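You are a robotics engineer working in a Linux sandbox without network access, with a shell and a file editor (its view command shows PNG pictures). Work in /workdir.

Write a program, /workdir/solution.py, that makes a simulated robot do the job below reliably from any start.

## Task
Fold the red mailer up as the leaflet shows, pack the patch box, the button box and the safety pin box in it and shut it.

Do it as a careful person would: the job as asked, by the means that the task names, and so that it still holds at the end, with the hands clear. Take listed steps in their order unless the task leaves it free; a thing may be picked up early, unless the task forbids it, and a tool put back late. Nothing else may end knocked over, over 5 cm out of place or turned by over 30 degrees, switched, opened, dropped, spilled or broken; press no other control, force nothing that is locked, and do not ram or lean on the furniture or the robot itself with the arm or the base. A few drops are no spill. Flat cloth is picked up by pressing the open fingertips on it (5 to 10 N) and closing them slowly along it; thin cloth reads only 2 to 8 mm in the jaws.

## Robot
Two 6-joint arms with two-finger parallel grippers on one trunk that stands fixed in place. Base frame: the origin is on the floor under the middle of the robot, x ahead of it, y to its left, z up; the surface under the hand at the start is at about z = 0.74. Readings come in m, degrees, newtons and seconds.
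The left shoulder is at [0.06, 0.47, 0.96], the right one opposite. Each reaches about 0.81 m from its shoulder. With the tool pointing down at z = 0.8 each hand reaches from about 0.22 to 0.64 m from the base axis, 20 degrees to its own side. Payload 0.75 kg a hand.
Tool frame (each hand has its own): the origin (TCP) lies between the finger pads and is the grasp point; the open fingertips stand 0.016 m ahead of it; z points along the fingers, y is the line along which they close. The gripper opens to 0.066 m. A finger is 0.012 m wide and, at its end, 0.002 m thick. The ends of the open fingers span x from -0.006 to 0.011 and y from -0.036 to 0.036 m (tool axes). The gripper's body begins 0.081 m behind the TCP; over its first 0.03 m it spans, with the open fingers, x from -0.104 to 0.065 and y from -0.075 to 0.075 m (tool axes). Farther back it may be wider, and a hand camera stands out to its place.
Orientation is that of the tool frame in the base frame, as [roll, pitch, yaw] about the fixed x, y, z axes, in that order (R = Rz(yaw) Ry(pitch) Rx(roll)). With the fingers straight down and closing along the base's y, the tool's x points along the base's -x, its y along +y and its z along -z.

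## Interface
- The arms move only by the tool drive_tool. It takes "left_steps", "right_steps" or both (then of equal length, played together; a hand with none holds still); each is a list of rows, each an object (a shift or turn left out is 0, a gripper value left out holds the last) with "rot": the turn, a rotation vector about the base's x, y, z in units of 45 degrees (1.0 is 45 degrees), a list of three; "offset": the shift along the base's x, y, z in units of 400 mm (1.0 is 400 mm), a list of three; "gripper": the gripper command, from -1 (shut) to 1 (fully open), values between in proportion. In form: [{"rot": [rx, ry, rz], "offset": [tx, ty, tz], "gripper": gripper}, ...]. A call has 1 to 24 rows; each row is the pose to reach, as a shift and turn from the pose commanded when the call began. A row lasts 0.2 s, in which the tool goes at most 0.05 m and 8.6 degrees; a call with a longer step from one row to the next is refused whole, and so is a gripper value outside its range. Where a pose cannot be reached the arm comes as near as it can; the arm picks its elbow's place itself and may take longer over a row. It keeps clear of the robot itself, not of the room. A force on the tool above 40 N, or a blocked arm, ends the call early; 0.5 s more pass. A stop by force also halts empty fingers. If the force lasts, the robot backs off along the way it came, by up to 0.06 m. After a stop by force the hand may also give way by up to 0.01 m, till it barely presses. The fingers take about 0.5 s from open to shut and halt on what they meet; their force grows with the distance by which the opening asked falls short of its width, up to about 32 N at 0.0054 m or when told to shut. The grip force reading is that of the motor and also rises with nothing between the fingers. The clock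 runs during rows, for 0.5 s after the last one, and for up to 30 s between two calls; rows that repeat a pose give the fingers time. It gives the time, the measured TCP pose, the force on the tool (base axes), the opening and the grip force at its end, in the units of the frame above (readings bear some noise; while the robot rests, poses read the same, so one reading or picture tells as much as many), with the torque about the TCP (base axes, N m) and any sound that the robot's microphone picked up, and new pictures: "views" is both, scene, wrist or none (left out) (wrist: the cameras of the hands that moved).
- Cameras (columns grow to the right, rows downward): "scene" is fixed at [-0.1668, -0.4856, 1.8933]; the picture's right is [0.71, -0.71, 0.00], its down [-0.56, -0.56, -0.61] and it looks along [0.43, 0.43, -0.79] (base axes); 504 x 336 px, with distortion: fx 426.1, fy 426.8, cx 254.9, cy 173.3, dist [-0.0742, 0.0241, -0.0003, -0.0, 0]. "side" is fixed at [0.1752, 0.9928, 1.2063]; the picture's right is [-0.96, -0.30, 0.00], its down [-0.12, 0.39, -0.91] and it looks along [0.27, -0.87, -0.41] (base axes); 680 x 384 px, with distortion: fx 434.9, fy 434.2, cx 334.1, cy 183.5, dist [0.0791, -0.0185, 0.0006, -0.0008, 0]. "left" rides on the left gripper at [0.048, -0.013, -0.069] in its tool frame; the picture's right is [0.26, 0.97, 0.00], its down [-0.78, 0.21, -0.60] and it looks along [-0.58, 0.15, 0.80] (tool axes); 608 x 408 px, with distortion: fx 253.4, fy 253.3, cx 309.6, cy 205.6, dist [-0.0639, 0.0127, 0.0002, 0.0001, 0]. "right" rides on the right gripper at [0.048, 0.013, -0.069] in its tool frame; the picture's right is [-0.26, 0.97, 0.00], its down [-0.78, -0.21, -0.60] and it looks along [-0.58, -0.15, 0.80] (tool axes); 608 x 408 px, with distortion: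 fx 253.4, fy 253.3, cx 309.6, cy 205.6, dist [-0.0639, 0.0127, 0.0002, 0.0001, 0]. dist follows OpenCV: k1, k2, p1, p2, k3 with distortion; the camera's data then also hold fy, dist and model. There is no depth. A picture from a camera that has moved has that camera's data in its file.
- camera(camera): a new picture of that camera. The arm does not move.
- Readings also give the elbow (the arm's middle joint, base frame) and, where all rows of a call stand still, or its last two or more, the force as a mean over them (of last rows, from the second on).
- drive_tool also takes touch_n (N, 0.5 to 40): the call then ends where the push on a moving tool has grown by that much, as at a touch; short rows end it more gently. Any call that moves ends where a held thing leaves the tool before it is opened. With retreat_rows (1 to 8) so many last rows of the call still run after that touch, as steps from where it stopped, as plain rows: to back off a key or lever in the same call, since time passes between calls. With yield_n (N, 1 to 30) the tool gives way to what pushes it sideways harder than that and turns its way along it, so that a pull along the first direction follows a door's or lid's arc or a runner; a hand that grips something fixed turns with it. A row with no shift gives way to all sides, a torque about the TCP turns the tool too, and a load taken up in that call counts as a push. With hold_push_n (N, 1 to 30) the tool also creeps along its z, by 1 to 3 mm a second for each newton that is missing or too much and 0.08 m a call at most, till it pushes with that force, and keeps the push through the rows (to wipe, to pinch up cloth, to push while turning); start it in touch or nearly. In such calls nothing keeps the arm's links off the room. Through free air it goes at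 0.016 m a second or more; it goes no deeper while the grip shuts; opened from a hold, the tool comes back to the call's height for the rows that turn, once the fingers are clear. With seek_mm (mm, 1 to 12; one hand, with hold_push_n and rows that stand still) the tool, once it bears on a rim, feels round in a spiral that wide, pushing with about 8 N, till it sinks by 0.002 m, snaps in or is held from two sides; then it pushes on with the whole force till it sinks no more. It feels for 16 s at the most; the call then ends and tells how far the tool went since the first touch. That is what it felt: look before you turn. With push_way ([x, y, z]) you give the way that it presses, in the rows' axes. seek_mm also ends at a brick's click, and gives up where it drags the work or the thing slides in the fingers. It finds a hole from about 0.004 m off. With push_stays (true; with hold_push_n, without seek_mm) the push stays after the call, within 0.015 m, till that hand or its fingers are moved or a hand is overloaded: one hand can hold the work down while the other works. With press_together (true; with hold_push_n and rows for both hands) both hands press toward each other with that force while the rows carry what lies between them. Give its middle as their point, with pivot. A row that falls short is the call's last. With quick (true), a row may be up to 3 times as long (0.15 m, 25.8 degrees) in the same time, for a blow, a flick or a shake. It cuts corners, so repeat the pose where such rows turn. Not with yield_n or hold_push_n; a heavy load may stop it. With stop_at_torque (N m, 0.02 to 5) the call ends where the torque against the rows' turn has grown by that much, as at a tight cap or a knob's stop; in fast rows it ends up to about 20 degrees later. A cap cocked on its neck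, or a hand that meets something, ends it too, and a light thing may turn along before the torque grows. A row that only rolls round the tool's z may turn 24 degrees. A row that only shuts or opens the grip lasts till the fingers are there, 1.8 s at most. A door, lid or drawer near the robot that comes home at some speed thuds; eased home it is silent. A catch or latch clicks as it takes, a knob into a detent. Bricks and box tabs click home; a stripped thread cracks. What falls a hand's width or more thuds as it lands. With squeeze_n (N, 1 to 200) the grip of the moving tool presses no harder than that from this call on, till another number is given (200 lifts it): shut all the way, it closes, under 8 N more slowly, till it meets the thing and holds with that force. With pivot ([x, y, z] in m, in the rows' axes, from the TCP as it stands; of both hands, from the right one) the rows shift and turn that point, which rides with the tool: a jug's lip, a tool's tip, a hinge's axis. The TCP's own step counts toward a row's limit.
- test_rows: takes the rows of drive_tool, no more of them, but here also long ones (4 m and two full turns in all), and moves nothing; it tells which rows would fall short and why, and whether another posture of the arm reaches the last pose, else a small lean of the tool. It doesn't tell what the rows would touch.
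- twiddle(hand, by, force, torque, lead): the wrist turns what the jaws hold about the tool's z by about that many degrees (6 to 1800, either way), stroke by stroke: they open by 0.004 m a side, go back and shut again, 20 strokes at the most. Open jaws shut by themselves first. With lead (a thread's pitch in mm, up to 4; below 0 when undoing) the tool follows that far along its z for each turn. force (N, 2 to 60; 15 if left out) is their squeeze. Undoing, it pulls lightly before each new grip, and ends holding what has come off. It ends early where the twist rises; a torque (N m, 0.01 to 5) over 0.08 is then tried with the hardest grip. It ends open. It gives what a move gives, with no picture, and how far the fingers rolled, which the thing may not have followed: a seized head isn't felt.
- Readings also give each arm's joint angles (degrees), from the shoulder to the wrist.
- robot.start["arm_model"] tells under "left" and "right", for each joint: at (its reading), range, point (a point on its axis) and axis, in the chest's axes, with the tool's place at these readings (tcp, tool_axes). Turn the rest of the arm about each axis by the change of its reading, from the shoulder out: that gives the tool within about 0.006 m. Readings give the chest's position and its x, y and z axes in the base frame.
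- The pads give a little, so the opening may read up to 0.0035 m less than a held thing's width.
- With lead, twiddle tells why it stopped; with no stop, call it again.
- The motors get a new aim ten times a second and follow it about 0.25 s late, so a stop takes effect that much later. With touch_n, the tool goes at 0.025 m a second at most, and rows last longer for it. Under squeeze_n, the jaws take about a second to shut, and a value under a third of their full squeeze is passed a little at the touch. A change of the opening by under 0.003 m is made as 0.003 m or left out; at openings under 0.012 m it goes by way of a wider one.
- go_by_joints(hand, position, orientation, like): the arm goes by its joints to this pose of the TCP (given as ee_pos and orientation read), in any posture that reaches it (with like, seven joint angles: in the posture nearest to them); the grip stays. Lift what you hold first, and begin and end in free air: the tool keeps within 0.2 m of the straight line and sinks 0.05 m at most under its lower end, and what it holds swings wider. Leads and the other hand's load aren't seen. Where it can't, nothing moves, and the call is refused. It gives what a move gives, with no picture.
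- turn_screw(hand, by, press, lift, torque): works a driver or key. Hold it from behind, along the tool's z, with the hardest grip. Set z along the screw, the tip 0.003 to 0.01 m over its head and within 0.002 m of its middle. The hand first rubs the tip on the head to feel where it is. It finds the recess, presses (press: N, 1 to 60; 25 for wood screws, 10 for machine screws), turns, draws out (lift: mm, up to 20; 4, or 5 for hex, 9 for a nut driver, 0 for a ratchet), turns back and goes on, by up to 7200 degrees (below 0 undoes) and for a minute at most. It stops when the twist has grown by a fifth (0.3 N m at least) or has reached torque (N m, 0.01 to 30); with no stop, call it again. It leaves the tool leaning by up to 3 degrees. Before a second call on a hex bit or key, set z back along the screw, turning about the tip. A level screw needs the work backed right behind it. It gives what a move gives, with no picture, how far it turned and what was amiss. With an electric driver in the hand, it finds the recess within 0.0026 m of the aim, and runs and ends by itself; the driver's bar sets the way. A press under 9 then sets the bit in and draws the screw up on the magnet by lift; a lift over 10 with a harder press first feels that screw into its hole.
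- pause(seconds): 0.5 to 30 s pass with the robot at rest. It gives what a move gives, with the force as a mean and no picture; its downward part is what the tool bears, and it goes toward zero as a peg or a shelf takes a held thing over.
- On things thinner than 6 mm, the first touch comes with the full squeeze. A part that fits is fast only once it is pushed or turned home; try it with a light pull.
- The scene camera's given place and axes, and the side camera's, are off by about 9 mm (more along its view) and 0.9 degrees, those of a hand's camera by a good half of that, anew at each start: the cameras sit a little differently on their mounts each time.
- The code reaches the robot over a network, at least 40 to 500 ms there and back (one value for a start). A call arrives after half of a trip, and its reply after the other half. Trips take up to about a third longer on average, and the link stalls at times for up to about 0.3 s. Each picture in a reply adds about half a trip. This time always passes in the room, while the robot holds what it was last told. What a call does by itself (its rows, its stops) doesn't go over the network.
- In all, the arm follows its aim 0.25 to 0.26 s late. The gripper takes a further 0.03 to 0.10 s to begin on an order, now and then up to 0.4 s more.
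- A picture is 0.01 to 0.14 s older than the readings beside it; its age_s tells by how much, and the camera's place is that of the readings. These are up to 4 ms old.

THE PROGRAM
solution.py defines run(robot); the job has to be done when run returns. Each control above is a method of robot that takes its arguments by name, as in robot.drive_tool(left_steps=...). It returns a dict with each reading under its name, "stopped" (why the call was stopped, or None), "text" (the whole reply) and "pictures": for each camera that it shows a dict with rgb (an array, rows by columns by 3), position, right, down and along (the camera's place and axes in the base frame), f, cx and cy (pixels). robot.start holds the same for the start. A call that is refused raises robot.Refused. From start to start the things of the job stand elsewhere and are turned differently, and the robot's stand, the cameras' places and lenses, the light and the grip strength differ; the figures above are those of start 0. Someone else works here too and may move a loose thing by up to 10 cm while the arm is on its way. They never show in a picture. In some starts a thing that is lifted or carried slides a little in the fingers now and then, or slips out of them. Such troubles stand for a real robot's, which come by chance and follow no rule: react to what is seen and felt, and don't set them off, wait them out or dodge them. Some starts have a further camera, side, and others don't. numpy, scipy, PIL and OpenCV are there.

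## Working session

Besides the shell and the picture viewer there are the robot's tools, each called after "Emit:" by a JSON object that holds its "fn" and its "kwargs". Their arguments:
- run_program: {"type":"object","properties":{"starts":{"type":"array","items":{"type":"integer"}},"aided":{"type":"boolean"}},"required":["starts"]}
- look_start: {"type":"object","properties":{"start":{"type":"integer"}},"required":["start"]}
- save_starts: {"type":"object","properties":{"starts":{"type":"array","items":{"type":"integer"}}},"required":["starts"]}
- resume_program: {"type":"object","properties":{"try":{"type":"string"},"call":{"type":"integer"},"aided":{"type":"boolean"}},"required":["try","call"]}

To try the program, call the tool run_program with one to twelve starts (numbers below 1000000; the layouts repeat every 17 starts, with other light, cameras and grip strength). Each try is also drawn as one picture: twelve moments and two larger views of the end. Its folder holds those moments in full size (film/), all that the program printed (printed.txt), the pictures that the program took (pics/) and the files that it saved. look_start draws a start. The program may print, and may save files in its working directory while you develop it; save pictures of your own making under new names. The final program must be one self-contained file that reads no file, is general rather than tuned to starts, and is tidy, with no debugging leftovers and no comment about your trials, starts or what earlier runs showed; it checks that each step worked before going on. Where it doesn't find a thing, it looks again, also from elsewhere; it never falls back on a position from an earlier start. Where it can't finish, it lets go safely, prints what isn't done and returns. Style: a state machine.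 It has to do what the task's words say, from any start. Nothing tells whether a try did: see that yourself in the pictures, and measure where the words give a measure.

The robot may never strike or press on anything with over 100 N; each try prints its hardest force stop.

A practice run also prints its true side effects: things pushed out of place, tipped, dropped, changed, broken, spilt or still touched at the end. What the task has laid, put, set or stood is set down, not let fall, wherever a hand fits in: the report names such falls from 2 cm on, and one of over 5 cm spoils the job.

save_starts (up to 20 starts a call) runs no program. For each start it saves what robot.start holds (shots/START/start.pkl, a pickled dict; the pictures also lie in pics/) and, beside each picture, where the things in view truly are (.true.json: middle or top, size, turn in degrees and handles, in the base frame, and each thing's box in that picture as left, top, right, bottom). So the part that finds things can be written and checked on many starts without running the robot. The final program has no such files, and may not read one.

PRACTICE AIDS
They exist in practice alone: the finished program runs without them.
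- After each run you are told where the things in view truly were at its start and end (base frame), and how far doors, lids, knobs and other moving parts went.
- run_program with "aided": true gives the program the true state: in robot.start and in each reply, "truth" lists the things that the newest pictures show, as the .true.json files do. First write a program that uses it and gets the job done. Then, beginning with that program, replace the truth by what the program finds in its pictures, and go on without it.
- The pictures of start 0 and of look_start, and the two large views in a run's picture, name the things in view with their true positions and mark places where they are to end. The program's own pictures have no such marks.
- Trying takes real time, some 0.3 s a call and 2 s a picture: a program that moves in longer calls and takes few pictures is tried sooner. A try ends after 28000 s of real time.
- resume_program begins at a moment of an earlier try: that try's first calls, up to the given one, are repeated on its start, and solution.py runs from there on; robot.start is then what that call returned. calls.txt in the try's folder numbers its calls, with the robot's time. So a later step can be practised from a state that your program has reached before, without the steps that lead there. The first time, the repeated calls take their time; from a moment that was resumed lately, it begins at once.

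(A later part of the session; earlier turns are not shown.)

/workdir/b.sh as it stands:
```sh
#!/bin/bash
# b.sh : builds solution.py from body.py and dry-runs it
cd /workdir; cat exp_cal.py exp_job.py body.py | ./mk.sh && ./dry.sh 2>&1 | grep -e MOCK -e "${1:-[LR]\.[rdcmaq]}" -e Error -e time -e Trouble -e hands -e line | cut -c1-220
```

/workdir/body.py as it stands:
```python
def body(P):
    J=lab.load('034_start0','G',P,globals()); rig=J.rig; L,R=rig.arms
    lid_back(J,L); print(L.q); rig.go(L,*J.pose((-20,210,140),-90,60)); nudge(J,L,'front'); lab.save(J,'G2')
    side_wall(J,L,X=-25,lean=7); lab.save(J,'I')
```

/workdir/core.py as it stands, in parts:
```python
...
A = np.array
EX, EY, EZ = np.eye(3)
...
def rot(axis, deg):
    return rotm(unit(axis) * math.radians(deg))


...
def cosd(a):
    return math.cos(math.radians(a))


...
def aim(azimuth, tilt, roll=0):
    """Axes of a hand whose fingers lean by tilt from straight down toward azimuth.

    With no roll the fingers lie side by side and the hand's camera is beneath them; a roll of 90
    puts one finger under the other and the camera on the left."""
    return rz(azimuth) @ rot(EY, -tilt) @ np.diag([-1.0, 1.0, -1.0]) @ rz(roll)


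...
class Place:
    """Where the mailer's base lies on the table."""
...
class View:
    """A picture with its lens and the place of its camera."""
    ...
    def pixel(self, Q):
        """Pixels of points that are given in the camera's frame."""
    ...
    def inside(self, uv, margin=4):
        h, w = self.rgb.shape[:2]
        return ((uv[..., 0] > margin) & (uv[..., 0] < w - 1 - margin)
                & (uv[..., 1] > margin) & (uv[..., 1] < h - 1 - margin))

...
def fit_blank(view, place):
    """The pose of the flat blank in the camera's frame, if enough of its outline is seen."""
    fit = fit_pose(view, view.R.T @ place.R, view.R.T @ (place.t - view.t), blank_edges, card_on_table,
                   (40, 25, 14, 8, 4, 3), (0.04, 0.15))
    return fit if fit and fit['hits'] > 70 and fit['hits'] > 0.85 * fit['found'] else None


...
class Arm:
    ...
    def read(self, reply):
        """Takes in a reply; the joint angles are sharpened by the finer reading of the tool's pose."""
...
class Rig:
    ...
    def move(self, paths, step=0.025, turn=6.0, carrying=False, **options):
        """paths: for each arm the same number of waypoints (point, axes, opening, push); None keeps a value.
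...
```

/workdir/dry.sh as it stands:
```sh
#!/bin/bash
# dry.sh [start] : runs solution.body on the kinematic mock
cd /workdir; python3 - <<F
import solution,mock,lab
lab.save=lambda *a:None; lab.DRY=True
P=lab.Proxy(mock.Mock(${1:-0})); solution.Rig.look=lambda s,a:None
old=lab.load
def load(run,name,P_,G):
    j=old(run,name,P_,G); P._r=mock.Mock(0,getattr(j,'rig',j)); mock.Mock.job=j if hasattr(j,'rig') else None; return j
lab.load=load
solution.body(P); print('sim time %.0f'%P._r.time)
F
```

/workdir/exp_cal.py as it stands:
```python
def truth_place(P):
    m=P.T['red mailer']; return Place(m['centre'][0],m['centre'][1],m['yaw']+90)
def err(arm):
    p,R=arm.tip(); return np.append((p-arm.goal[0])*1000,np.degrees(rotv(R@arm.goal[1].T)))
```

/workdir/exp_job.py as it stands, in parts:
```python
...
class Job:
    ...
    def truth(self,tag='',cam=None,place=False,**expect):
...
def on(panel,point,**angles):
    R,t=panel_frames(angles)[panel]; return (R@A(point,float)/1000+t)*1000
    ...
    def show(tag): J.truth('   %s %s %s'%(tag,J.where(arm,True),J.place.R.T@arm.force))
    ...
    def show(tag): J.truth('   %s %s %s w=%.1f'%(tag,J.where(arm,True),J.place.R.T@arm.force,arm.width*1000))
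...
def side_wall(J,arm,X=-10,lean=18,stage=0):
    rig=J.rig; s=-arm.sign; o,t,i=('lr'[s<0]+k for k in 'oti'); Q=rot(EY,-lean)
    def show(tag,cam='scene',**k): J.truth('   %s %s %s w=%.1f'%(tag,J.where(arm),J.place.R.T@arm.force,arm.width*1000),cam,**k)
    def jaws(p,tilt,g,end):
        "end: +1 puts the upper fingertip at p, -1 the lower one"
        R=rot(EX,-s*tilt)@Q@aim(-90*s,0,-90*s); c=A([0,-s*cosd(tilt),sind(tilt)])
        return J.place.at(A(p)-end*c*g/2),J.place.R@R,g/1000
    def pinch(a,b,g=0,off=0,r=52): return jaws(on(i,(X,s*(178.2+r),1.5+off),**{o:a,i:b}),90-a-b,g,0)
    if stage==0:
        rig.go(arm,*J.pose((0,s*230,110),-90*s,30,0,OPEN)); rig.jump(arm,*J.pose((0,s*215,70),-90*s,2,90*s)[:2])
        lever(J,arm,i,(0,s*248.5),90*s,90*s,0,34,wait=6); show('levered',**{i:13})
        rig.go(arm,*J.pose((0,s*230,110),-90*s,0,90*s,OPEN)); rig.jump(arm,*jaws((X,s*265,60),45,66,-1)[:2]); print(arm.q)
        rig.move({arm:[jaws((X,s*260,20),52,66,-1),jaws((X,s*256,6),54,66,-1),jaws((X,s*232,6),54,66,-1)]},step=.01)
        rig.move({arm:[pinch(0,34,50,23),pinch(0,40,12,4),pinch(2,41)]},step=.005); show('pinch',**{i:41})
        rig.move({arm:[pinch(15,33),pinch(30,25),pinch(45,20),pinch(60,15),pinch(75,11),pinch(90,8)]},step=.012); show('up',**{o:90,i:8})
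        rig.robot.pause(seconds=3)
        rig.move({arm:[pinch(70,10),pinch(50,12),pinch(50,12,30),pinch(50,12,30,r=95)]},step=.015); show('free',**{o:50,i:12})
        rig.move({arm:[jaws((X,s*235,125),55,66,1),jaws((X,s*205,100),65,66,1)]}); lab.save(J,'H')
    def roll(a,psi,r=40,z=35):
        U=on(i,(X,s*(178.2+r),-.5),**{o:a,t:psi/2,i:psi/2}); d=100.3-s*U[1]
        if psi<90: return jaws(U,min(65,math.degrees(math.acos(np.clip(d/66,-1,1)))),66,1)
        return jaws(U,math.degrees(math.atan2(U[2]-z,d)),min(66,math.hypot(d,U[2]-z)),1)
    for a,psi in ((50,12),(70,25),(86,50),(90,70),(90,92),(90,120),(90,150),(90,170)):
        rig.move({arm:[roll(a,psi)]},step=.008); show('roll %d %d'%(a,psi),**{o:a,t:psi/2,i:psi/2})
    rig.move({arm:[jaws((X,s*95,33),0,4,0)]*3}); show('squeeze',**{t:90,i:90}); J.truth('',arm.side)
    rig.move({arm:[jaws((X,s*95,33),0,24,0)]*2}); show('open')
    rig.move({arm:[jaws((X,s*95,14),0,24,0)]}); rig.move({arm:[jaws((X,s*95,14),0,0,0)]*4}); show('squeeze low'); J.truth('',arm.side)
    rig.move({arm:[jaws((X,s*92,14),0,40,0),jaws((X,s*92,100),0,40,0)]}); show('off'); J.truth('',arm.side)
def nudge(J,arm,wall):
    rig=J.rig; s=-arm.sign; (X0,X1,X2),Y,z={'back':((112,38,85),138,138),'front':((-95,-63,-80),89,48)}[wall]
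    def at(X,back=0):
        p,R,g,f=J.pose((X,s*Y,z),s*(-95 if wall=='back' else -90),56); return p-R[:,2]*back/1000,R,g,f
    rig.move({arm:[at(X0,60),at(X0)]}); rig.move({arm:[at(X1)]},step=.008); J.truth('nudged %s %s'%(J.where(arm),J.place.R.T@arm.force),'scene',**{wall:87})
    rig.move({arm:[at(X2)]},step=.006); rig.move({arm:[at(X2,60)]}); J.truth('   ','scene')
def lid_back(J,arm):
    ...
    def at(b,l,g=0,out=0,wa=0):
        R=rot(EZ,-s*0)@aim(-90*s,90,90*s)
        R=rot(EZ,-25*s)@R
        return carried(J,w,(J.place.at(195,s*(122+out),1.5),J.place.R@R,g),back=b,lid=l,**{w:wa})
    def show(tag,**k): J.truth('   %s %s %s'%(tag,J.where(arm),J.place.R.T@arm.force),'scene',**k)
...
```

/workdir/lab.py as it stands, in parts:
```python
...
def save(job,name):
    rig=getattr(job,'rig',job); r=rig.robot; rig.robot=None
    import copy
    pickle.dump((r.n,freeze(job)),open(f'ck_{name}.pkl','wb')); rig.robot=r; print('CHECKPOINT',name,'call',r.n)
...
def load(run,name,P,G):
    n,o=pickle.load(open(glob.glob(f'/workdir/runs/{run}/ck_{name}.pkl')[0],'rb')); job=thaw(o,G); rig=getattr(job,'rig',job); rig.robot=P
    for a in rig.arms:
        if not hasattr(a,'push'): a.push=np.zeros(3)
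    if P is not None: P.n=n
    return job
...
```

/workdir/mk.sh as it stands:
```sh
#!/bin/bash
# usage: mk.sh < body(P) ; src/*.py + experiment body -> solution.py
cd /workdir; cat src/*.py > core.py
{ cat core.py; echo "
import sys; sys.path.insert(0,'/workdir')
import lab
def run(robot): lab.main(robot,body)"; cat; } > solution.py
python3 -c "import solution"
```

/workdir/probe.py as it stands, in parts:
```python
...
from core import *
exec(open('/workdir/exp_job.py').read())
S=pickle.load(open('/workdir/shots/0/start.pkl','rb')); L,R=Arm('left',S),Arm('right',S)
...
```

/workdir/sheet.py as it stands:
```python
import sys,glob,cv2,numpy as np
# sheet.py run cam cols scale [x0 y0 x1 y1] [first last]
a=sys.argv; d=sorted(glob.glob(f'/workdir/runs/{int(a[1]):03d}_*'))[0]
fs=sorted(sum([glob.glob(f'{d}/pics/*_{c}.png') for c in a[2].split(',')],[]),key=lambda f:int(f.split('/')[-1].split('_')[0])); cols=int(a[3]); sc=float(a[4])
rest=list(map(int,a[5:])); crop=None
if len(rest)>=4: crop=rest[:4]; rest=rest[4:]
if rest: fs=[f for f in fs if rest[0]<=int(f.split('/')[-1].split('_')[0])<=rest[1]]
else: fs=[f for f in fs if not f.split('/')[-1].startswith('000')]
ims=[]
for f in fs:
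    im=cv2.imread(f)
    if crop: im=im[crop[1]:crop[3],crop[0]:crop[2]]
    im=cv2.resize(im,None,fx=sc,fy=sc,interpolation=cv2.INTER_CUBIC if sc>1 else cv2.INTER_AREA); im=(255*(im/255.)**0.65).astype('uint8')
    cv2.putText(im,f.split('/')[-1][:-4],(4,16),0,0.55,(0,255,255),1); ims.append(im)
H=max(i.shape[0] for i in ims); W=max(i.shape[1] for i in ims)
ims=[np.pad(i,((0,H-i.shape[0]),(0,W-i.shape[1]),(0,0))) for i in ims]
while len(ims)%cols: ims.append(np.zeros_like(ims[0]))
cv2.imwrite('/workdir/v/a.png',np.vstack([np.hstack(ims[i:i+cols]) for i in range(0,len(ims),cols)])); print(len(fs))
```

```bash
cd /workdir; python3 - <<'E'
s=open('/workdir/exp_job.py').read()
s=s.replace("""        R=rot(EZ,-s*0)@aim(-90*s,90,90*s)
        R=rot(EZ,-25*s)@R
""","""        R=rot(EZ,-15*s)@aim(-90*s,90,-90*s)
""")
open('/workdir/exp_job.py','w').write(s)
E
./b.sh '.' | sed 's/R.f+:ro=0 R.f-:base=0//' | grep -v 'drive *$'
```

```text
      ~ drive L.f+:lw=0 L.f-:lw=1 
   pinch [ 85.4 122.  134.7] [-0.  -0.3 -0.6]
      ~ drive L.f+:lw=0 L.f-:lw=0 
   bent [103.4 122.  119.1] [-0.  -0.3 -0.6]
      ~ drive L.f+:lw=0 
   free [ 79.6 182.  134.5] [-0.  -0.3 -0.6]
[   9.7   36.7  104.    85.5   75.8 -120.8]
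      ~ drive L.f+:front=0 L.f+:lfe=0 L.f-:front=0 L.f-:lfe=0 
nudged [-63.  89.  48.] [-0.  -0.3 -0.6]
   
      ~ drive L.f+:li=0 
   down [ -7.3 257.2  -8.5] [-0.  -0.3 -0.6] w=66.0
      ~ drive L.f+:li=0 L.f-:li=0 
   shut [ -7.4 247.9  -8.5] [-0.  -0.3 -0.6] w=52.0
      ~ drive L.f+:lt=1 L.f+:li=0 L.f-:li=0 L.rail:lfe=0 L.rail:lbe=0 
   lift [ -5.5 190.1  -1.8] [-0.  -0.3 -0.6] w=52.0
      ~ drive L.f+:lt=1 L.f+:li=0 L.rail:lfe=0 L.rail:lbe=0 
   free [ -0.1 176.   34. ] [-0.  -0.3 -0.6] w=66.0
   levered [ -0.1 207.9  42.6] [-0.  -0.3 -0.6] w=66.0
[ 14.4  13.5 137.2  83.   41.5 -53.7]
      ~ drive L.f+:li=1 
      ~ drive L.f+:li=0 
   pinch [-25.1 216.2  39.7] [-0.  -0.3 -0.6] w=0.0
   up [-25.   91.1 132.9] [-0.  -0.3 -0.6] w=0.0
      ~ drive L.f+:li=0 L.f-:li=0 
   free [-25.1 194.3 146.7] [-0.  -0.3 -0.6] w=30.0
      ~ drive L.f-:li=0 
   roll 50 12 [-25.  183.6  67.6] [-0.  -0.3 -0.6] w=66.0
   roll 70 25 [-25.1 136.7  87. ] [-0.  -0.3 -0.6] w=66.0
      ~ drive L.f+:lo=0 L.f-:li=0  L.q5=121
   roll 86 50 [-25.   87.5  80. ] [-0.  -0.3 -0.6] w=66.0
   roll 90 70 [-25.1  78.9  70.6] [-0.  -0.3 -0.6] w=66.0
      ~ drive L.f+:lo=0 L.f-:li=0 
   roll 90 92 [-25.   76.8  57.4] [-0.  -0.3 -0.6] w=65.0
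   roll 90 120 [-25.   78.5  47.3] [-0.  -0.3 -0.6] w=50.1
   roll 90 150 [-25.   85.1  38.8] [-0.  -0.3 -0.6] w=31.3
      ~ drive L.f+:lo=1 L.f-:li=0  hands=20
   roll 90 170 [-25.   91.4  35.5] [-0.  -0.3 -0.6] w=17.8
      ~ drive L.f+:lfe=0 L.f+:lo=0 L.f-:lfe=1 L.f-:li=0  hands=17
   squeeze [-25.  95.  33.] [-0.  -0.3 -0.6] w=4.0
      ~ drive  hands=17
   open [-25.  95.  33.] [-0.  -0.3 -0.6] w=24.0
      ~ drive L.d405:lid=7 L.d405:lw=7  hands=17
      ~ drive L.f+:lfe=0 L.f+:lo=0 L.f-:lfe=0 L.f-:li=0 L.d405:lid=7 L.d405:lw=7  hands=17
   squeeze low [-25.  95.  14.] [-0.  -0.3 -0.6] w=0.0
      ~ drive L.d405:lid=7 L.d405:lw=7  hands=14
   off [-25.   92.  100.2] [-0.  -0.3 -0.6] w=40.0
sim time 86
```

```bash
cd /workdir; python3 - <<'E'
s=open('/workdir/exp_job.py').read()
s=s.replace("""    rig.move({arm:[jaws((X,s*95,14),0,24,0)]}); rig.move({arm:[jaws((X,s*95,14),0,0,0)]*4}); show('squeeze low'); J.truth('',arm.side)
""","""    if wide<.018: rig.move({arm:[jaws((X,s*95,14),0,24,0)]}); rig.move({arm:[jaws((X,s*95,14),0,0,0)]*4}); show('squeeze low'); J.truth('',arm.side)
""").replace("show('squeeze',**{t:90,i:90}); J.truth('',arm.side)","show('squeeze',**{t:90,i:90}); J.truth('',arm.side); wide=arm.width")
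open('/workdir/exp_job.py','w').write(s)
E
./b.sh MOCK
```

```text
      ~ drive L.f+:lo=1 L.f-:li=0 R.f+:ro=0 R.f-:base=0 hands=20
      ~ drive L.f+:lfe=0 L.f+:lo=0 L.f-:lfe=1 L.f-:li=0 R.f+:ro=0 R.f-:base=0 hands=17
      ~ drive R.f+:ro=0 R.f-:base=0 hands=17
      ~ drive L.d405:lid=7 L.d405:lw=7 R.f+:ro=0 R.f-:base=0 hands=17
      ~ drive L.f+:lfe=0 L.f+:lo=0 L.f-:lfe=0 L.f-:li=0 L.d405:lid=7 L.d405:lw=7 R.f+:ro=0 R.f-:base=0 hands=17
      ~ drive L.d405:lid=7 L.d405:lw=7 R.f+:ro=0 R.f-:base=0 hands=14
sim time 86
```

Emit:
{"fn": "resume_program", "kwargs": {"try": "034_start0", "call": 249, "aided": true}}

```text
start 0: the program ran to its end; ended at 555 s after 65 calls; force stops 0; side effects: kit box is still touched; picture: runs/037_start0/film.png
truly, at the start (base frame, m): red mailer middle [0.361, 0.286, 0.741], turned -74.0 degrees; patch box middle [0.398, -0.048, 0.748], turned -84.0 degrees; red mailer inside top [0.365, 0.287, 0.743], turned -74.0 degrees; button box middle [0.298, -0.054, 0.748], turned -105.0 degrees; safety pin box middle [0.476, -0.035, 0.748], turned -108.0 degrees; red mailer front wall middle [0.27, 0.26, 0.741], turned to 0.0 degrees (shut 90.0, open 0.0); red mailer right front ear middle [0.304, 0.143, 0.741], turned to -0.0 degrees (shut 90.0, open 0.0); red mailer right outer wall middle [0.398, 0.156, 0.741], turned to -0.0 degrees (shut 90.0, open 0.0); red mailer back wall middle [0.453, 0.312, 0.741], turned to -0.0 degrees (shut 90.0, open 0.0); red mailer right inner wall middle [0.42, 0.08, 0.741], turned to 0.0 degrees (shut 90.0, open 0.0); red mailer right wall top middle [0.409, 0.118, 0.741], turned to 0.0 degrees (shut 90.0, open 0.0); red mailer left front ear middle [0.237, 0.377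, 0.741], turned to -0.0 degrees (shut 90.0, open 0.0); red mailer right back ear middle [0.485, 0.195, 0.741], turned to 0.0 degrees (shut 90.0, open 0.0); red mailer left outer wall middle [0.324, 0.416, 0.741], turned to -0.0 degrees (shut 90.0, open 0.0); red mailer left back ear middle [0.418, 0.428, 0.741], turned to 0.0 degrees (shut 90.0, open 0.0); red mailer left wall top middle [0.313, 0.454, 0.741], turned to 0.0 degrees (shut 90.0, open 0.0)
truly, at the end (base frame, m): red mailer middle [0.375, 0.007, 0.741], turned -88.0 degrees; patch box middle [0.508, -0.232, 0.748], turned 180.0 degrees; red mailer inside top [0.379, 0.008, 0.743], turned -88.0 degrees; button box middle [0.51, -0.157, 0.748], turned -180.0 degrees; safety pin box middle [0.509, -0.307, 0.748], turned -180.0 degrees; red mailer left inner wall middle [0.371, 0.116, 0.816], turned to 61.7 degrees (shut 90.0, open 0.0); red mailer right front ear middle [0.312, -0.115, 0.776], turned to -11.2 degrees (shut 90.0, open 0.0); red mailer right outer wall middle [0.379, -0.127, 0.741], turned to 0.0 degrees (shut 90.0, open 0.0); red mailer left wall top middle [0.37, 0.151, 0.802], turned to 48.8 degrees (shut 90.0, open 0.0); red mailer left front ear middle [0.337, 0.102, 0.778], turned to 89.4 degrees (shut 90.0, open 0.0); red mailer front wall middle [0.314, 0.006, 0.778], turned to 86.5 degrees (shut 90.0, open 0.0); red mailer left outer wall middle [0.371, 0.129, 0.77], turned to 51.5 degrees (shut 90.0, open 0.0); red mailer left back ear middle [0.409, 0.105, 0.779], turned to 87.5 degrees (shut 90.0, open 0.0); red mailer right back ear middle [0.447, -0.111, 0.776], turned to -11.8 degrees (shut 90.0, open 0.0); red mailer right wall top middle [0.38, -0.167, 0.742], turned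 to 0.1 degrees (shut 90.0, open 0.0); red mailer left lid wing middle [0.458, 0.124, 0.868], turned to -0.5 degrees (shut 90.0, open 0.0)
truly, parts that move: red mailer front wall turns from 90 (shut) to 0 (open) degrees: 0 at the start, 0 to 92.3 on the way, 86.5 at the end; red mailer right front ear turns from 90 (shut) to 0 (open) degrees: -0 at the start, -11.2 to -0 on the way, -11.2 at the end; red mailer right outer wall turns from 90 (shut) to 0 (open) degrees: -0 at the start, -0 to 0.2 on the way, 0 at the end; red mailer back wall turns from 90 (shut) to 0 (open) degrees: -0 at the start, -0 to 83.8 on the way, 83.3 at the end; red mailer right inner wall turns from 90 (shut) to 0 (open) degrees: 0 at the start, 0 to 0.1 on the way, 0.1 at the end; red mailer right wall top turns from 90 (shut) to 0 (open) degrees: 0 at the start, 0 to 0.1 on the way, 0.1 at the end; red mailer left front ear turns from 90 (shut) to 0 (open) degrees: -0 at the start, -0 to 92.5 on the way, 89.4 at the end; red mailer right back ear turns from 90 (shut) to 0 (open) degrees: 0 at the start, -11.8 to 0 on the way, -11.8 at the end
```

```bash
cd /workdir; cat runs/037_start0/out.txt | sed 's/rfe=-11 rbe=-12//'
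```

```text
[251]    pinch [ 84.6 120.8 133.7] [-2.6  0.7  1.2] at [-0. -0.  1.] yaw +0 tilt 0 front=78 back=77 lid=6 lbe=88  tuck=0.7
[253]    bent [108.2 124.6 120.7] [-0.3  0.4 -0.1] at [-3.  1.  2.] yaw +1 tilt 0 front=78 back=79 lid=-28 lbe=87  tuck=0.7 lw=1.2
[256]    free [ 78.8 182.4 134.8] [ 2.7 -0.6 -1.7] at [-3.  1.  2.] yaw +1 tilt 0 front=78 back=83 lbe=87  rw=1.3
[   9.6   36.6  104.3   85.7   75.9 -121. ]
[260] nudged [-65.5  89.3  48.1] [-6.5  6.7  5.9] at [-2.  1.  1.] yaw +1 tilt 0 front=92 back=83 lfe=90 lbe=87 
[263]     at [-2.  1.  2.] yaw +1 tilt 0 front=87 back=83 lfe=90 lbe=87 
CHECKPOINT G2 call 263
[269]    down [ -0.1 250.3   0.3] [ 2.6 -0.9 19. ] w=64.2 at [-2.  1.  2.] yaw +1 tilt 0 front=87 back=83 lfe=90 lbe=87 
[270]    shut [ -0.2 248.9   0.6] [-2.2  4.3 14.8] w=62.5 at [-2.  1.  2.] yaw +1 tilt 0 front=87 back=83 lfe=90 lbe=87 
[271]    lift [ -0.4 184.1   6.7] [-4.9  6.9 16.6] w=62.5 at [-2.  1.  2.] yaw +1 tilt 0 front=87 back=83 lfe=90 lbe=89 lt=1.1  li=33
[274]    free [  0.4 173.5  35.4] [-0.1  0.8 -1.7] w=66.0 at [-2.  1.  2.] yaw +1 tilt 0 front=87 back=83 lfe=90 lbe=88 lt=-1.5  li=12
[275]    levered [  0.4 205.4  43.9] [-0.1  0.8 -1.7] w=66.0 at [-2.  1.  2.] yaw +1 tilt 0 front=87 back=83 lfe=90 lbe=88 lt=-1.5  li=12
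[ 14.3  13.5 137.1  82.7  41.4 -53.3]
[280]    pinch [-25.5 212.9  42.1] [-0.4 -3.8 -3.7] w=2.0 at [-2.  1.  2.] yaw +1 tilt 0 front=87 back=83 lfe=90 lo=7 lt=7  li=27
[282]    up [-25.1  94.2 128.6] [-1.8  6.4 -5.8] w=2.0 at [-3.  1.  2.] yaw +1 tilt 0 front=87 back=83 lfe=90 lo=89 lt=-0.9  li=11
[285]    free [-24.4 194.4 145.8] [ 0.3  0.2 -2.7] w=29.9 at [-3.  1.  1.] yaw +1 tilt 0 front=87 back=83 lo=47 lt=-1.2  li=12
CHECKPOINT H call 286
[288]    roll 50 12 [-25.1 183.9  68.5] [-1.6  1.4  1.7] w=65.8 at [-3.  1.  1.] yaw +1 tilt 0 front=87 back=83 lfe=90 lbe=88 lo=51  li=14
[290]    roll 70 25 [-25.2 136.6  87.7] [-0.2  0.9 -2.8] w=65.8 at [-3.  1.  1.] yaw +1 tilt 0 front=87 back=83 lfe=90 lbe=88 lo=74 lt=1.5  li=17
[292]    roll 86 50 [-24.1  88.3  80.4] [-1.8  3.7  2.1] w=65.8 at [-3.  1.  1.] yaw +1 tilt 0 front=87 lfe=90 lbe=90 lo=90 lt=11  li=29
[294]    roll 90 70 [-23.1  80.2  72.2] [-0.2  2.1 -0.7] w=65.8 at [-3.  1.  1.] yaw +1 tilt 0 front=87 back=83 lfe=90 lbe=90 lo=90 lt=30  li=37
[296]    roll 90 92 [-22.9  77.5  59.6] [-4.3  8.7  7.3] w=62.5 at [-3.  1.  1.] yaw +1 tilt 0 front=87 back=83 lfe=90 lbe=90 lo=90 lt=44  li=46
[298]    roll 90 120 [-23.2  78.2  49.7] [-2.1  3.1  3.1] w=51.5 at [-3. -0.  1.] yaw +1 tilt 0 front=87 back=83 lfe=92 lbe=91 lo=90 lt=73  li=51
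[300]    roll 90 150 [-23.6  84.5  41.6] [-2.8  4.6  3.6] w=30.8 at [-3. -0.  1.] yaw +1 tilt 0 front=87 back=83 lfe=90 lbe=90 lo=90 lt=81  li=65
[302]    roll 90 170 [-23.4  90.   38.9] [-1.4  3.6  3. ] w=18.3 at [-2. -0.  1.] yaw +1 tilt 0 front=87 back=84 lfe=90 lbe=90 lo=90 lt=84  li=82
[304]    squeeze [-23.4  91.   39.2] [-3.   3.6  5.4] w=16.5 at [-2. -0.  1.] yaw +1 tilt 0 front=87 back=84 lfe=89 lbe=89 lo=89 lt=85  li=83
[305]  at [-2. -0.  1.] yaw +1 tilt 0 front=87 back=84 lfe=89 lo=89 lt=84  li=83
[307]    open [-23.7  90.7  39.3] [ 1.1 -2.2  0.7] w=24.4 at [-2. -0.  1.] yaw +1 tilt 0 front=87 back=84 lfe=89 lo=89 lt=82  li=80
[310]    squeeze low [-24.2  94.6  19.4] [-1.3  2.9 12.2] w=8.1 at [-2. -1.  1.] yaw +1 tilt 0 front=86 back=84 lfe=90 lo=90 lt=70  li=110
[311]  at [-2. -1.  1.] yaw +1 tilt 0 front=86 back=84 lfe=90 lo=90 lt=70  li=110
[313]    off [-26.5  91.2 101.4] [ 0.2 -0.8 -1.8] w=40.3 at [-2. -1.  1.] yaw +1 tilt 0 front=86 lfe=89 lbe=88 lo=52 lt=49  li=62
[314]  at [-2. -1.  1.] yaw +1 tilt 0 front=86 lfe=89 lbe=88 lo=52 lt=49  li=62
CHECKPOINT I call 314
real time 183 s
```

```bash
cd /workdir; python3 sheet.py 37 left 2 1.5
```

```text
3
```

View /workdir/v/a.png

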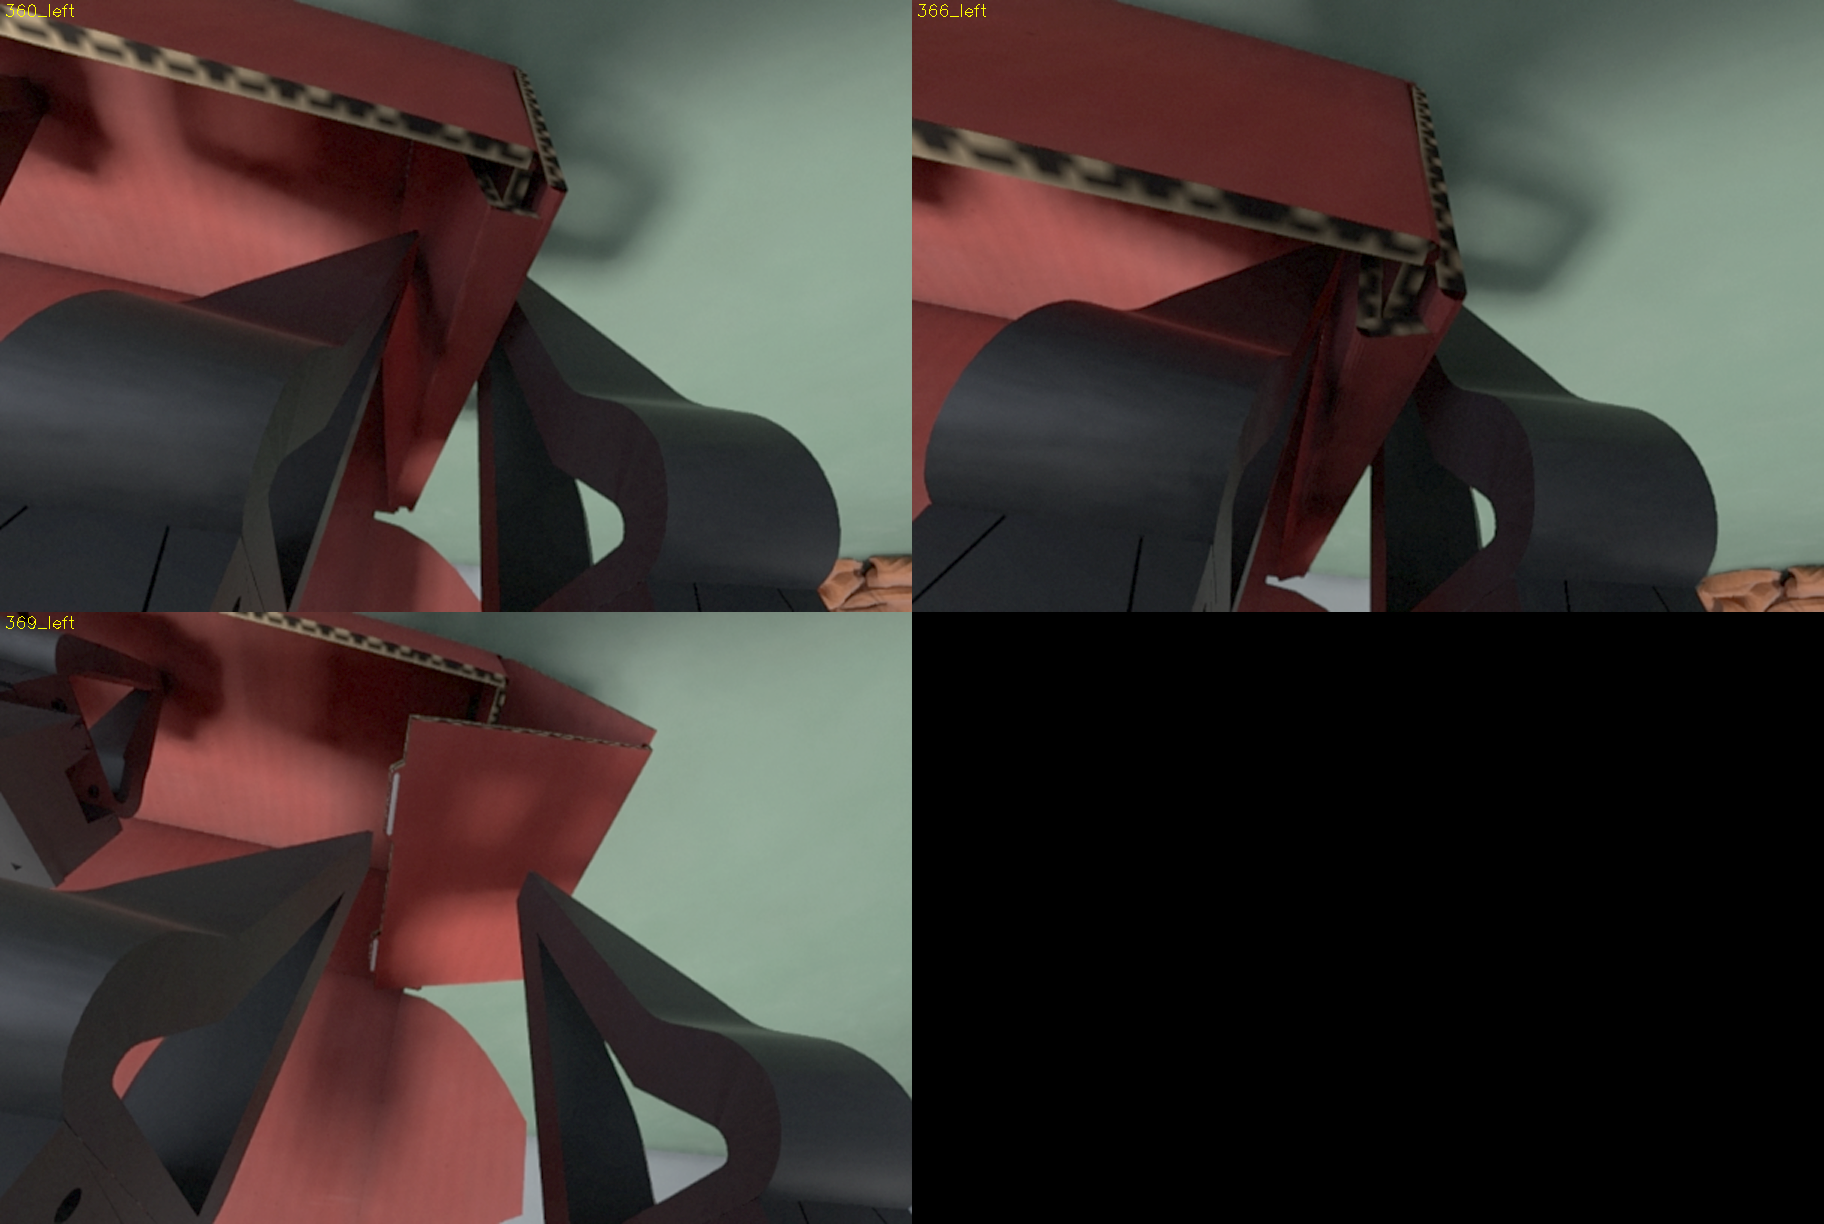

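```bash
cd /workdir; cat > t2.py <<'E'
import cv2,json,glob,numpy as np,core,sys
from core import *
def view(f):
    d=json.load(open(f[:-4]+'.json')); d['rgb']=cv2.imread(f)[:,:,::-1]; return View(d)
# rectify the base near the left slots for pictures of run 034
pl=Place(.38,.01,0); ims=[]
for f in sorted(glob.glob('runs/034_start0/pics/*_left.png')):
    im=cv2.imread(f); ims.append((255*(im/255.)**.7).astype('uint8'))
ims=ims[:8]; cv2.imwrite('v/a.png',np.vstack([np.hstack(ims[i:i+3]) for i in (0,3)]))
E
python3 t2.py; ls runs/ | tr '\n' ' '
```

```text
002_start0 003_start0 004_start0 005_start0 005_start12 006_start0 007_start0 008_start3 009_start0 010_start0 011_start0 012_start0 013_start0 014_start0 015_start0 016_start0 017_start0 018_start0 019_start0 020_start0 021_start0 022_start0 023_start0 024_start0 025_start0 026_start0 027_start0 028_start0 029_start0 030_start0 031_start0 032_start0 033_start0 034_start0 035_start0 036_start0 037_start0 
```

View /workdir/v/a.png

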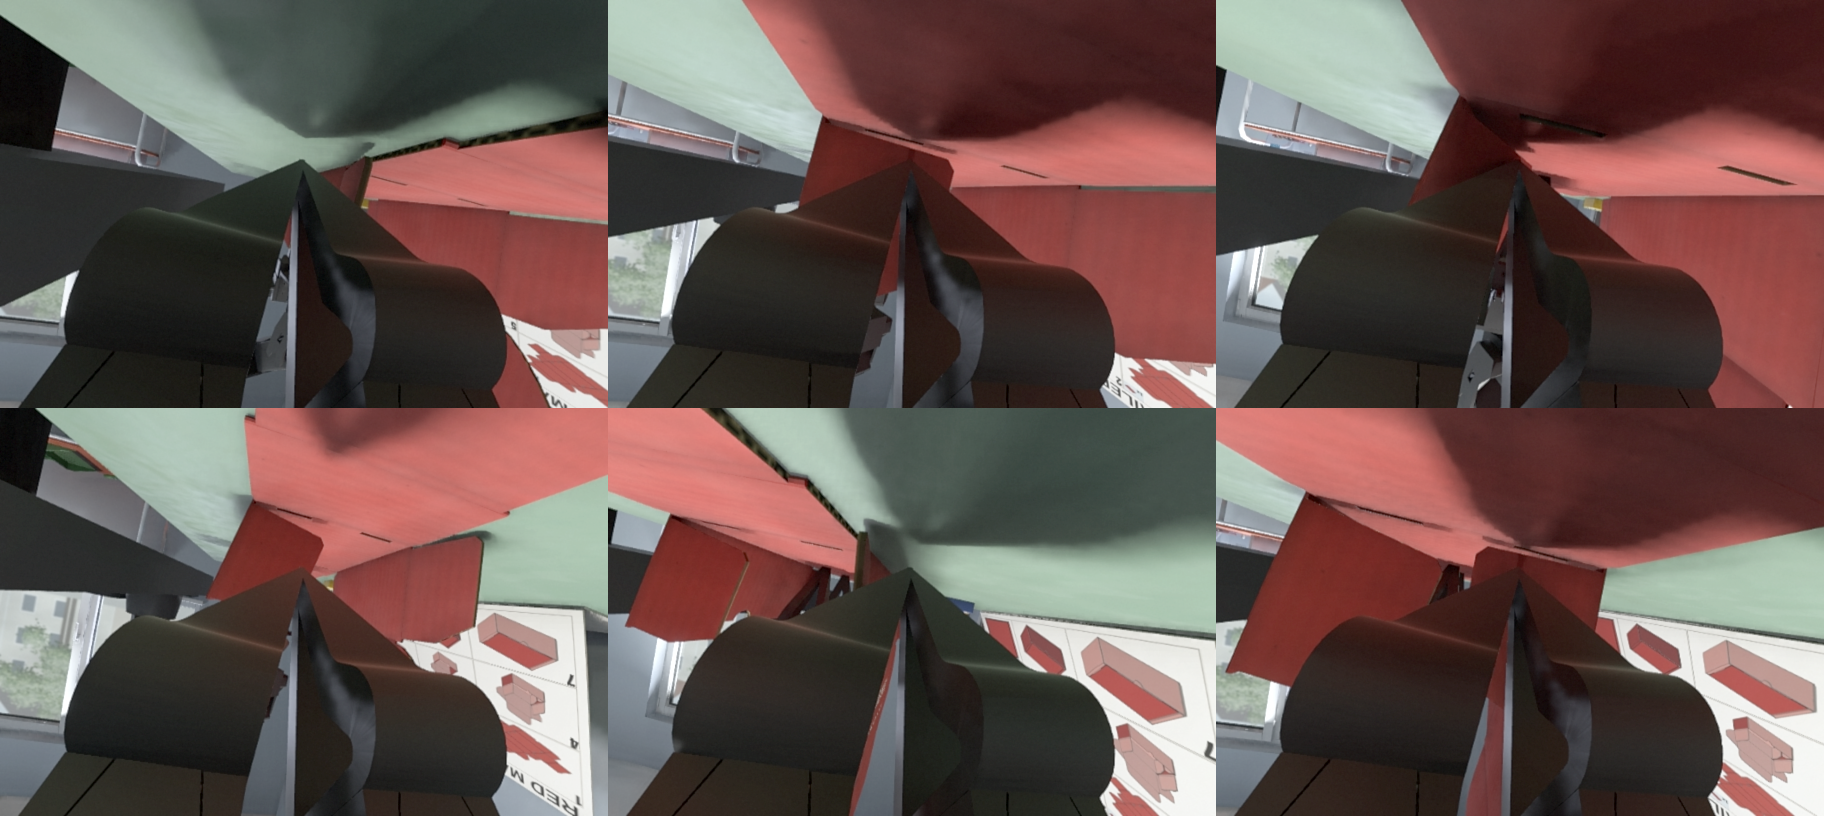

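```bash
cd /workdir; cat > t2.py <<'E'
import cv2,json,glob,numpy as np,core,sys
from core import *
def view(f):
    d=json.load(open(f[:-4]+'.json')); d['rgb']=cv2.imread(f)[:,:,::-1]; return View(d)
pl=Place(.361,.286,16); out=[]
for f in sorted(glob.glob('runs/007_start0/pics/*_left.png')+glob.glob('runs/009_start0/pics/*_left.png')+glob.glob('runs/006_start0/pics/*_left.png')):
    v=view(f); fit=fit_blank(v,pl)
    if not fit: continue
    d=np.linalg.norm(fit['R']@A([0,.095,0])+fit['t']); X,Y=np.meshgrid(np.arange(-60,60,.125),np.arange(110,80,-.125))
    P=np.stack([X,Y,X*0+3],-1)/1000; uv=v.pixel(P@fit['R'].T+fit['t'])
    if not v.inside(uv).all(): continue
    im=cv2.remap(v.rgb,uv[...,0].astype('f4'),uv[...,1].astype('f4'),cv2.INTER_CUBIC); out.append((d,f,im,-fit['R'].T@fit['t']))
out.sort(key=lambda o:o[0]); ims=[]
for d,f,im,eye in out[:4]:
    print(f,d,eye*1000); im=(255*np.clip(im/im.max(),0,1)**.8).astype('uint8')[:,:,::-1].copy()
    for y in (90,95,100): cv2.line(im,(400,int((110-y)*8)),(560,int((110-y)*8)),(0,255,255),1); cv2.putText(im,str(y),(470,int((110-y)*8)-2),0,.5,(0,255,255))
    ims.append(im)
cv2.imwrite('v/a.png',np.vstack(ims))
E
python3 t2.py
```

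```text
runs/007_start0/pics/032_left.png 0.35839322560907355 [ -0.98295415 -45.19687925 329.83264394]
runs/006_start0/pics/000_left.png 0.43252929519804934 [-87.67368722 -20.50721453 407.49601123]
runs/007_start0/pics/000_left.png 0.43252929519804934 [-87.67368722 -20.50721453 407.49601123]
```

View /workdir/v/a.png

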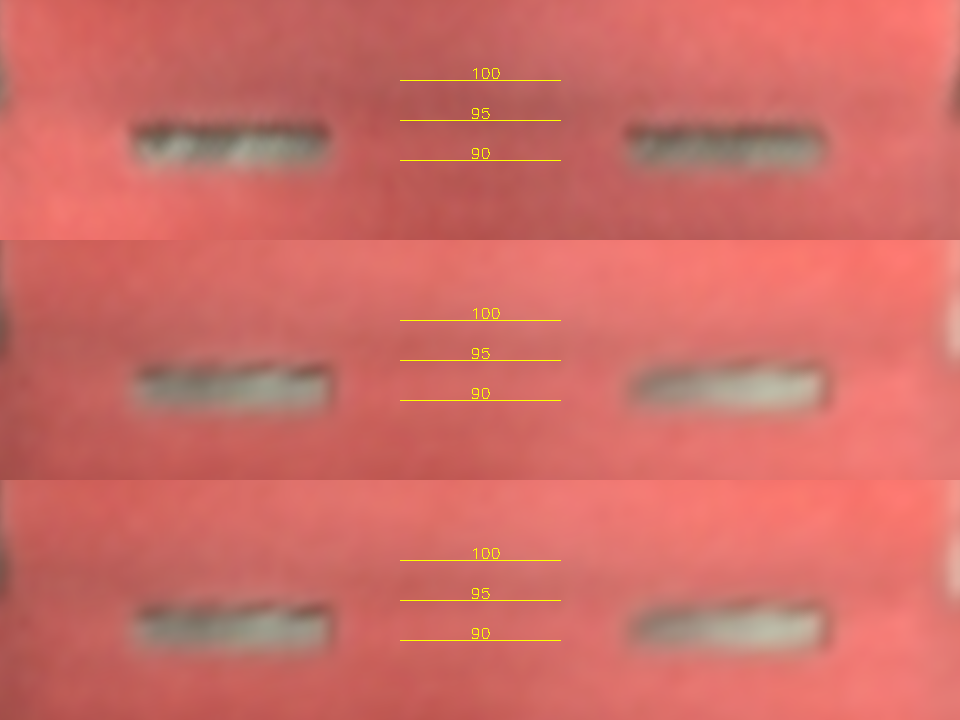

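```bash
cd /workdir
python3 - <<'E'
s=open('/workdir/exp_job.py').read()
a=s.index("    def roll(a,psi,r=40"); b=s.index("def nudge")
s=s[:a]+'''    def roll(a,psi,tilt,r=59):
        U=on(i,(X,s*(178.2+r),-.5),**{o:a,t:psi/2,i:psi/2}); d=101-s*U[1]
        return jaws(U,tilt,66 if psi<100 else min(66,d/cosd(tilt)),1)
    rig.move({arm:[jaws((X,s*215,112),58,66,1)]})
    for a,psi,tilt in ((50,12,58),(70,25,52),(86,50,40),(90,70,22),(90,92,8),(90,120,5),(90,145,2),(90,160,0)):
        rig.move({arm:[roll(a,psi,tilt)]},step=.008); show('roll %d %d'%(a,psi),None,**{o:a,t:psi/2,i:psi/2})
    rig.move({arm:[jaws((X,s*92,18),0,14,0),jaws((X,s*95,21),0,0,0),jaws((X,s*95,21),0,0,0)]}); show('squeeze',**{t:90,i:90}); J.truth('',arm.side)
    rig.move({arm:[jaws((X,s*95,21),0,0,0)]*3},squeeze_n=4); show('eased',None)
    rig.move({arm:[jaws((X,s*95,14),0,0,0)]},step=.003,squeeze_n=4); show('down',None); J.truth('',arm.side)
    rig.move({arm:[jaws((X,s*95,14),0,24,0)]*2},squeeze_n=200); show('open',None)
    rig.move({arm:[jaws((X,s*92,14),0,40,0),jaws((X,s*92,100),0,40,0)]}); show('off'); J.truth('',arm.side)
'''+s[b:]
open('/workdir/exp_job.py','w').write(s)
E
cat > body.py <<'E'
def body(P):
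    J=lab.load('037_start0','H',P,globals()); rig=J.rig; L,R=rig.arms; J.truth('','scene',place=True,lid=0)
    side_wall(J,L,X=-25,lean=7,stage=1); lab.save(J,'I')
E
./b.sh '.' | sed 's/R.f+:ro=0 R.f-:base=0//' | grep -v 'drive *$'
```

```text
      ~ drive L.f-:li=0 
   roll 50 12 [-25.  196.   86.3] [-0.  -0.3 -0.6] w=66.0
      ~ drive L.f+:li=0 L.f-:li=0 
   roll 70 25 [-25.1 141.4 109.9] [-0.  -0.3 -0.6] w=66.0
   roll 86 50 [-25.   85.2 101.9] [-0.  -0.3 -0.6] w=66.0
      ~ drive L.f+:lt=0 L.f+:li=1 L.f-:li=0 
   roll 90 70 [-25.   70.2  89.8] [-0.  -0.3 -0.6] w=66.0
      ~ drive L.f+:lo=0 L.f+:lt=1 L.f-:li=0  hands=16
   roll 90 92 [-25.   67.   74.6] [-0.  -0.3 -0.6] w=66.0
      ~ drive L.f+:lo=0 L.f-:li=0  hands=10
   roll 90 120 [-25.   70.7  47.5] [-0.  -0.3 -0.6] w=61.0
      ~ drive L.f+:lo=1 L.f-:li=0 L.d405:lid=7 L.d405:lw=8  hands=4
   roll 90 145 [-25.   78.7  28.6] [-0.  -0.3 -0.6] w=44.8
      ~ drive L.f+:lo=1 L.f-:li=0 L.d405:lid=7 L.d405:lw=7  hands=5
   roll 90 160 [-25.   85.3  20.9] [-0.  -0.3 -0.6] w=31.6
      ~ drive L.f+:lfe=0 L.f+:lo=0 L.f-:lfe=0 L.f-:lt=1 L.f-:li=0 L.d405:lid=7 L.d405:lw=7  hands=16
   squeeze [-24.9  95.   21.1] [-0.  -0.3 -0.6] w=0.0
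   eased [-24.9  95.   21.1] [-0.  -0.3 -0.6] w=0.0
      ~ drive L.f+:lfe=0 L.f+:lo=0 L.f-:lfe=0 L.f-:li=0 L.d405:lid=6 L.d405:lw=6  hands=16
   down [-25.  95.  14.] [-0.  -0.3 -0.6] w=0.0
      ~ drive L.d405:lid=6 L.d405:lw=6  hands=16
   open [-25.  95.  14.] [-0.  -0.3 -0.6] w=24.0
      ~ drive L.d405:lid=6 L.d405:lw=6  hands=14
   off [-25.   92.  100.2] [-0.  -0.3 -0.6] w=40.0
sim time 28
```

```bash
cd /workdir; sed -i 's/(90,70,22),(90,92,8),(90,120,5),(90,145,2),(90,160,0)/(90,70,27),(90,92,17),(90,120,14),(90,145,9),(90,160,3)/' exp_job.py; ./b.sh '.' | sed 's/R.f+:ro=0 R.f-:base=0//' | grep -v 'drive *$' | grep '~\|MOCK\|rror'
```

```text
      ~ drive L.f-:li=0 
      ~ drive L.f+:li=0 L.f-:li=0 
      ~ drive L.f+:lo=0 L.f+:lt=0 L.f-:li=0 
      ~ drive L.f+:lfe=1 L.f+:lo=0 L.f-:li=0  hands=25
      ~ drive L.f+:lfe=1 L.f+:lo=0 L.f-:li=0  hands=23
      ~ drive L.f+:lo=1 L.f-:li=0 L.d405:lid=7 L.d405:lw=7  hands=16
      ~ drive L.f+:lo=1 L.f-:li=0 L.d405:lid=7 L.d405:lw=6  hands=12
      ~ drive L.f+:lfe=0 L.f+:lo=0 L.f-:lfe=0 L.f-:lt=1 L.f-:li=0 L.d405:lid=7 L.d405:lw=7  hands=17
      ~ drive L.f+:lfe=0 L.f+:lo=0 L.f-:lfe=0 L.f-:li=0 L.d405:lid=6 L.d405:lw=6  hands=16
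      ~ drive L.d405:lid=6 L.d405:lw=6  hands=16
      ~ drive L.d405:lid=6 L.d405:lw=6  hands=14
```

```bash
cd /workdir; python3 - <<'E'
s=open('/workdir/exp_job.py').read()
s=s.replace("""    def roll(a,psi,tilt,r=59):
        U=on(i,(X,s*(178.2+r),-.5),**{o:a,t:psi/2,i:psi/2}); d=101-s*U[1]
""","""    def roll(a,psi,tilt):
        r=np.interp(psi,(92,145),(52,59)); U=on(i,(X,s*(178.2+r),-.5),**{o:a,t:psi/2,i:psi/2}); d=np.interp(psi,(120,160),(103.5,101))-s*U[1]
""")
open('/workdir/exp_job.py','w').write(s)
E
./b.sh '.' | sed 's/R.f+:ro=0 R.f-:base=0//' | grep -v 'drive *$' | grep '~\|MOCK\|rror'
```

```text
      ~ drive L.f-:li=0 
      ~ drive L.f+:lt=0 L.f+:li=0 L.f-:li=0 
      ~ drive L.f+:lo=0 L.f-:li=0 
      ~ drive L.f-:li=0 
      ~ drive L.f-:li=0 L.d405:lid=7 L.d405:lw=7  hands=16
      ~ drive L.f+:lo=1 L.f-:li=0 L.d405:lid=7 L.d405:lw=6  hands=12
      ~ drive L.f+:lfe=0 L.f+:lo=0 L.f-:lfe=0 L.f-:lt=1 L.f-:li=0 L.d405:lid=7 L.d405:lw=7  hands=17
      ~ drive L.f+:lfe=0 L.f+:lo=0 L.f-:lfe=0 L.f-:li=0 L.d405:lid=6 L.d405:lw=6  hands=16
      ~ drive L.d405:lid=6 L.d405:lw=6  hands=16
      ~ drive L.d405:lid=6 L.d405:lw=6  hands=14
```

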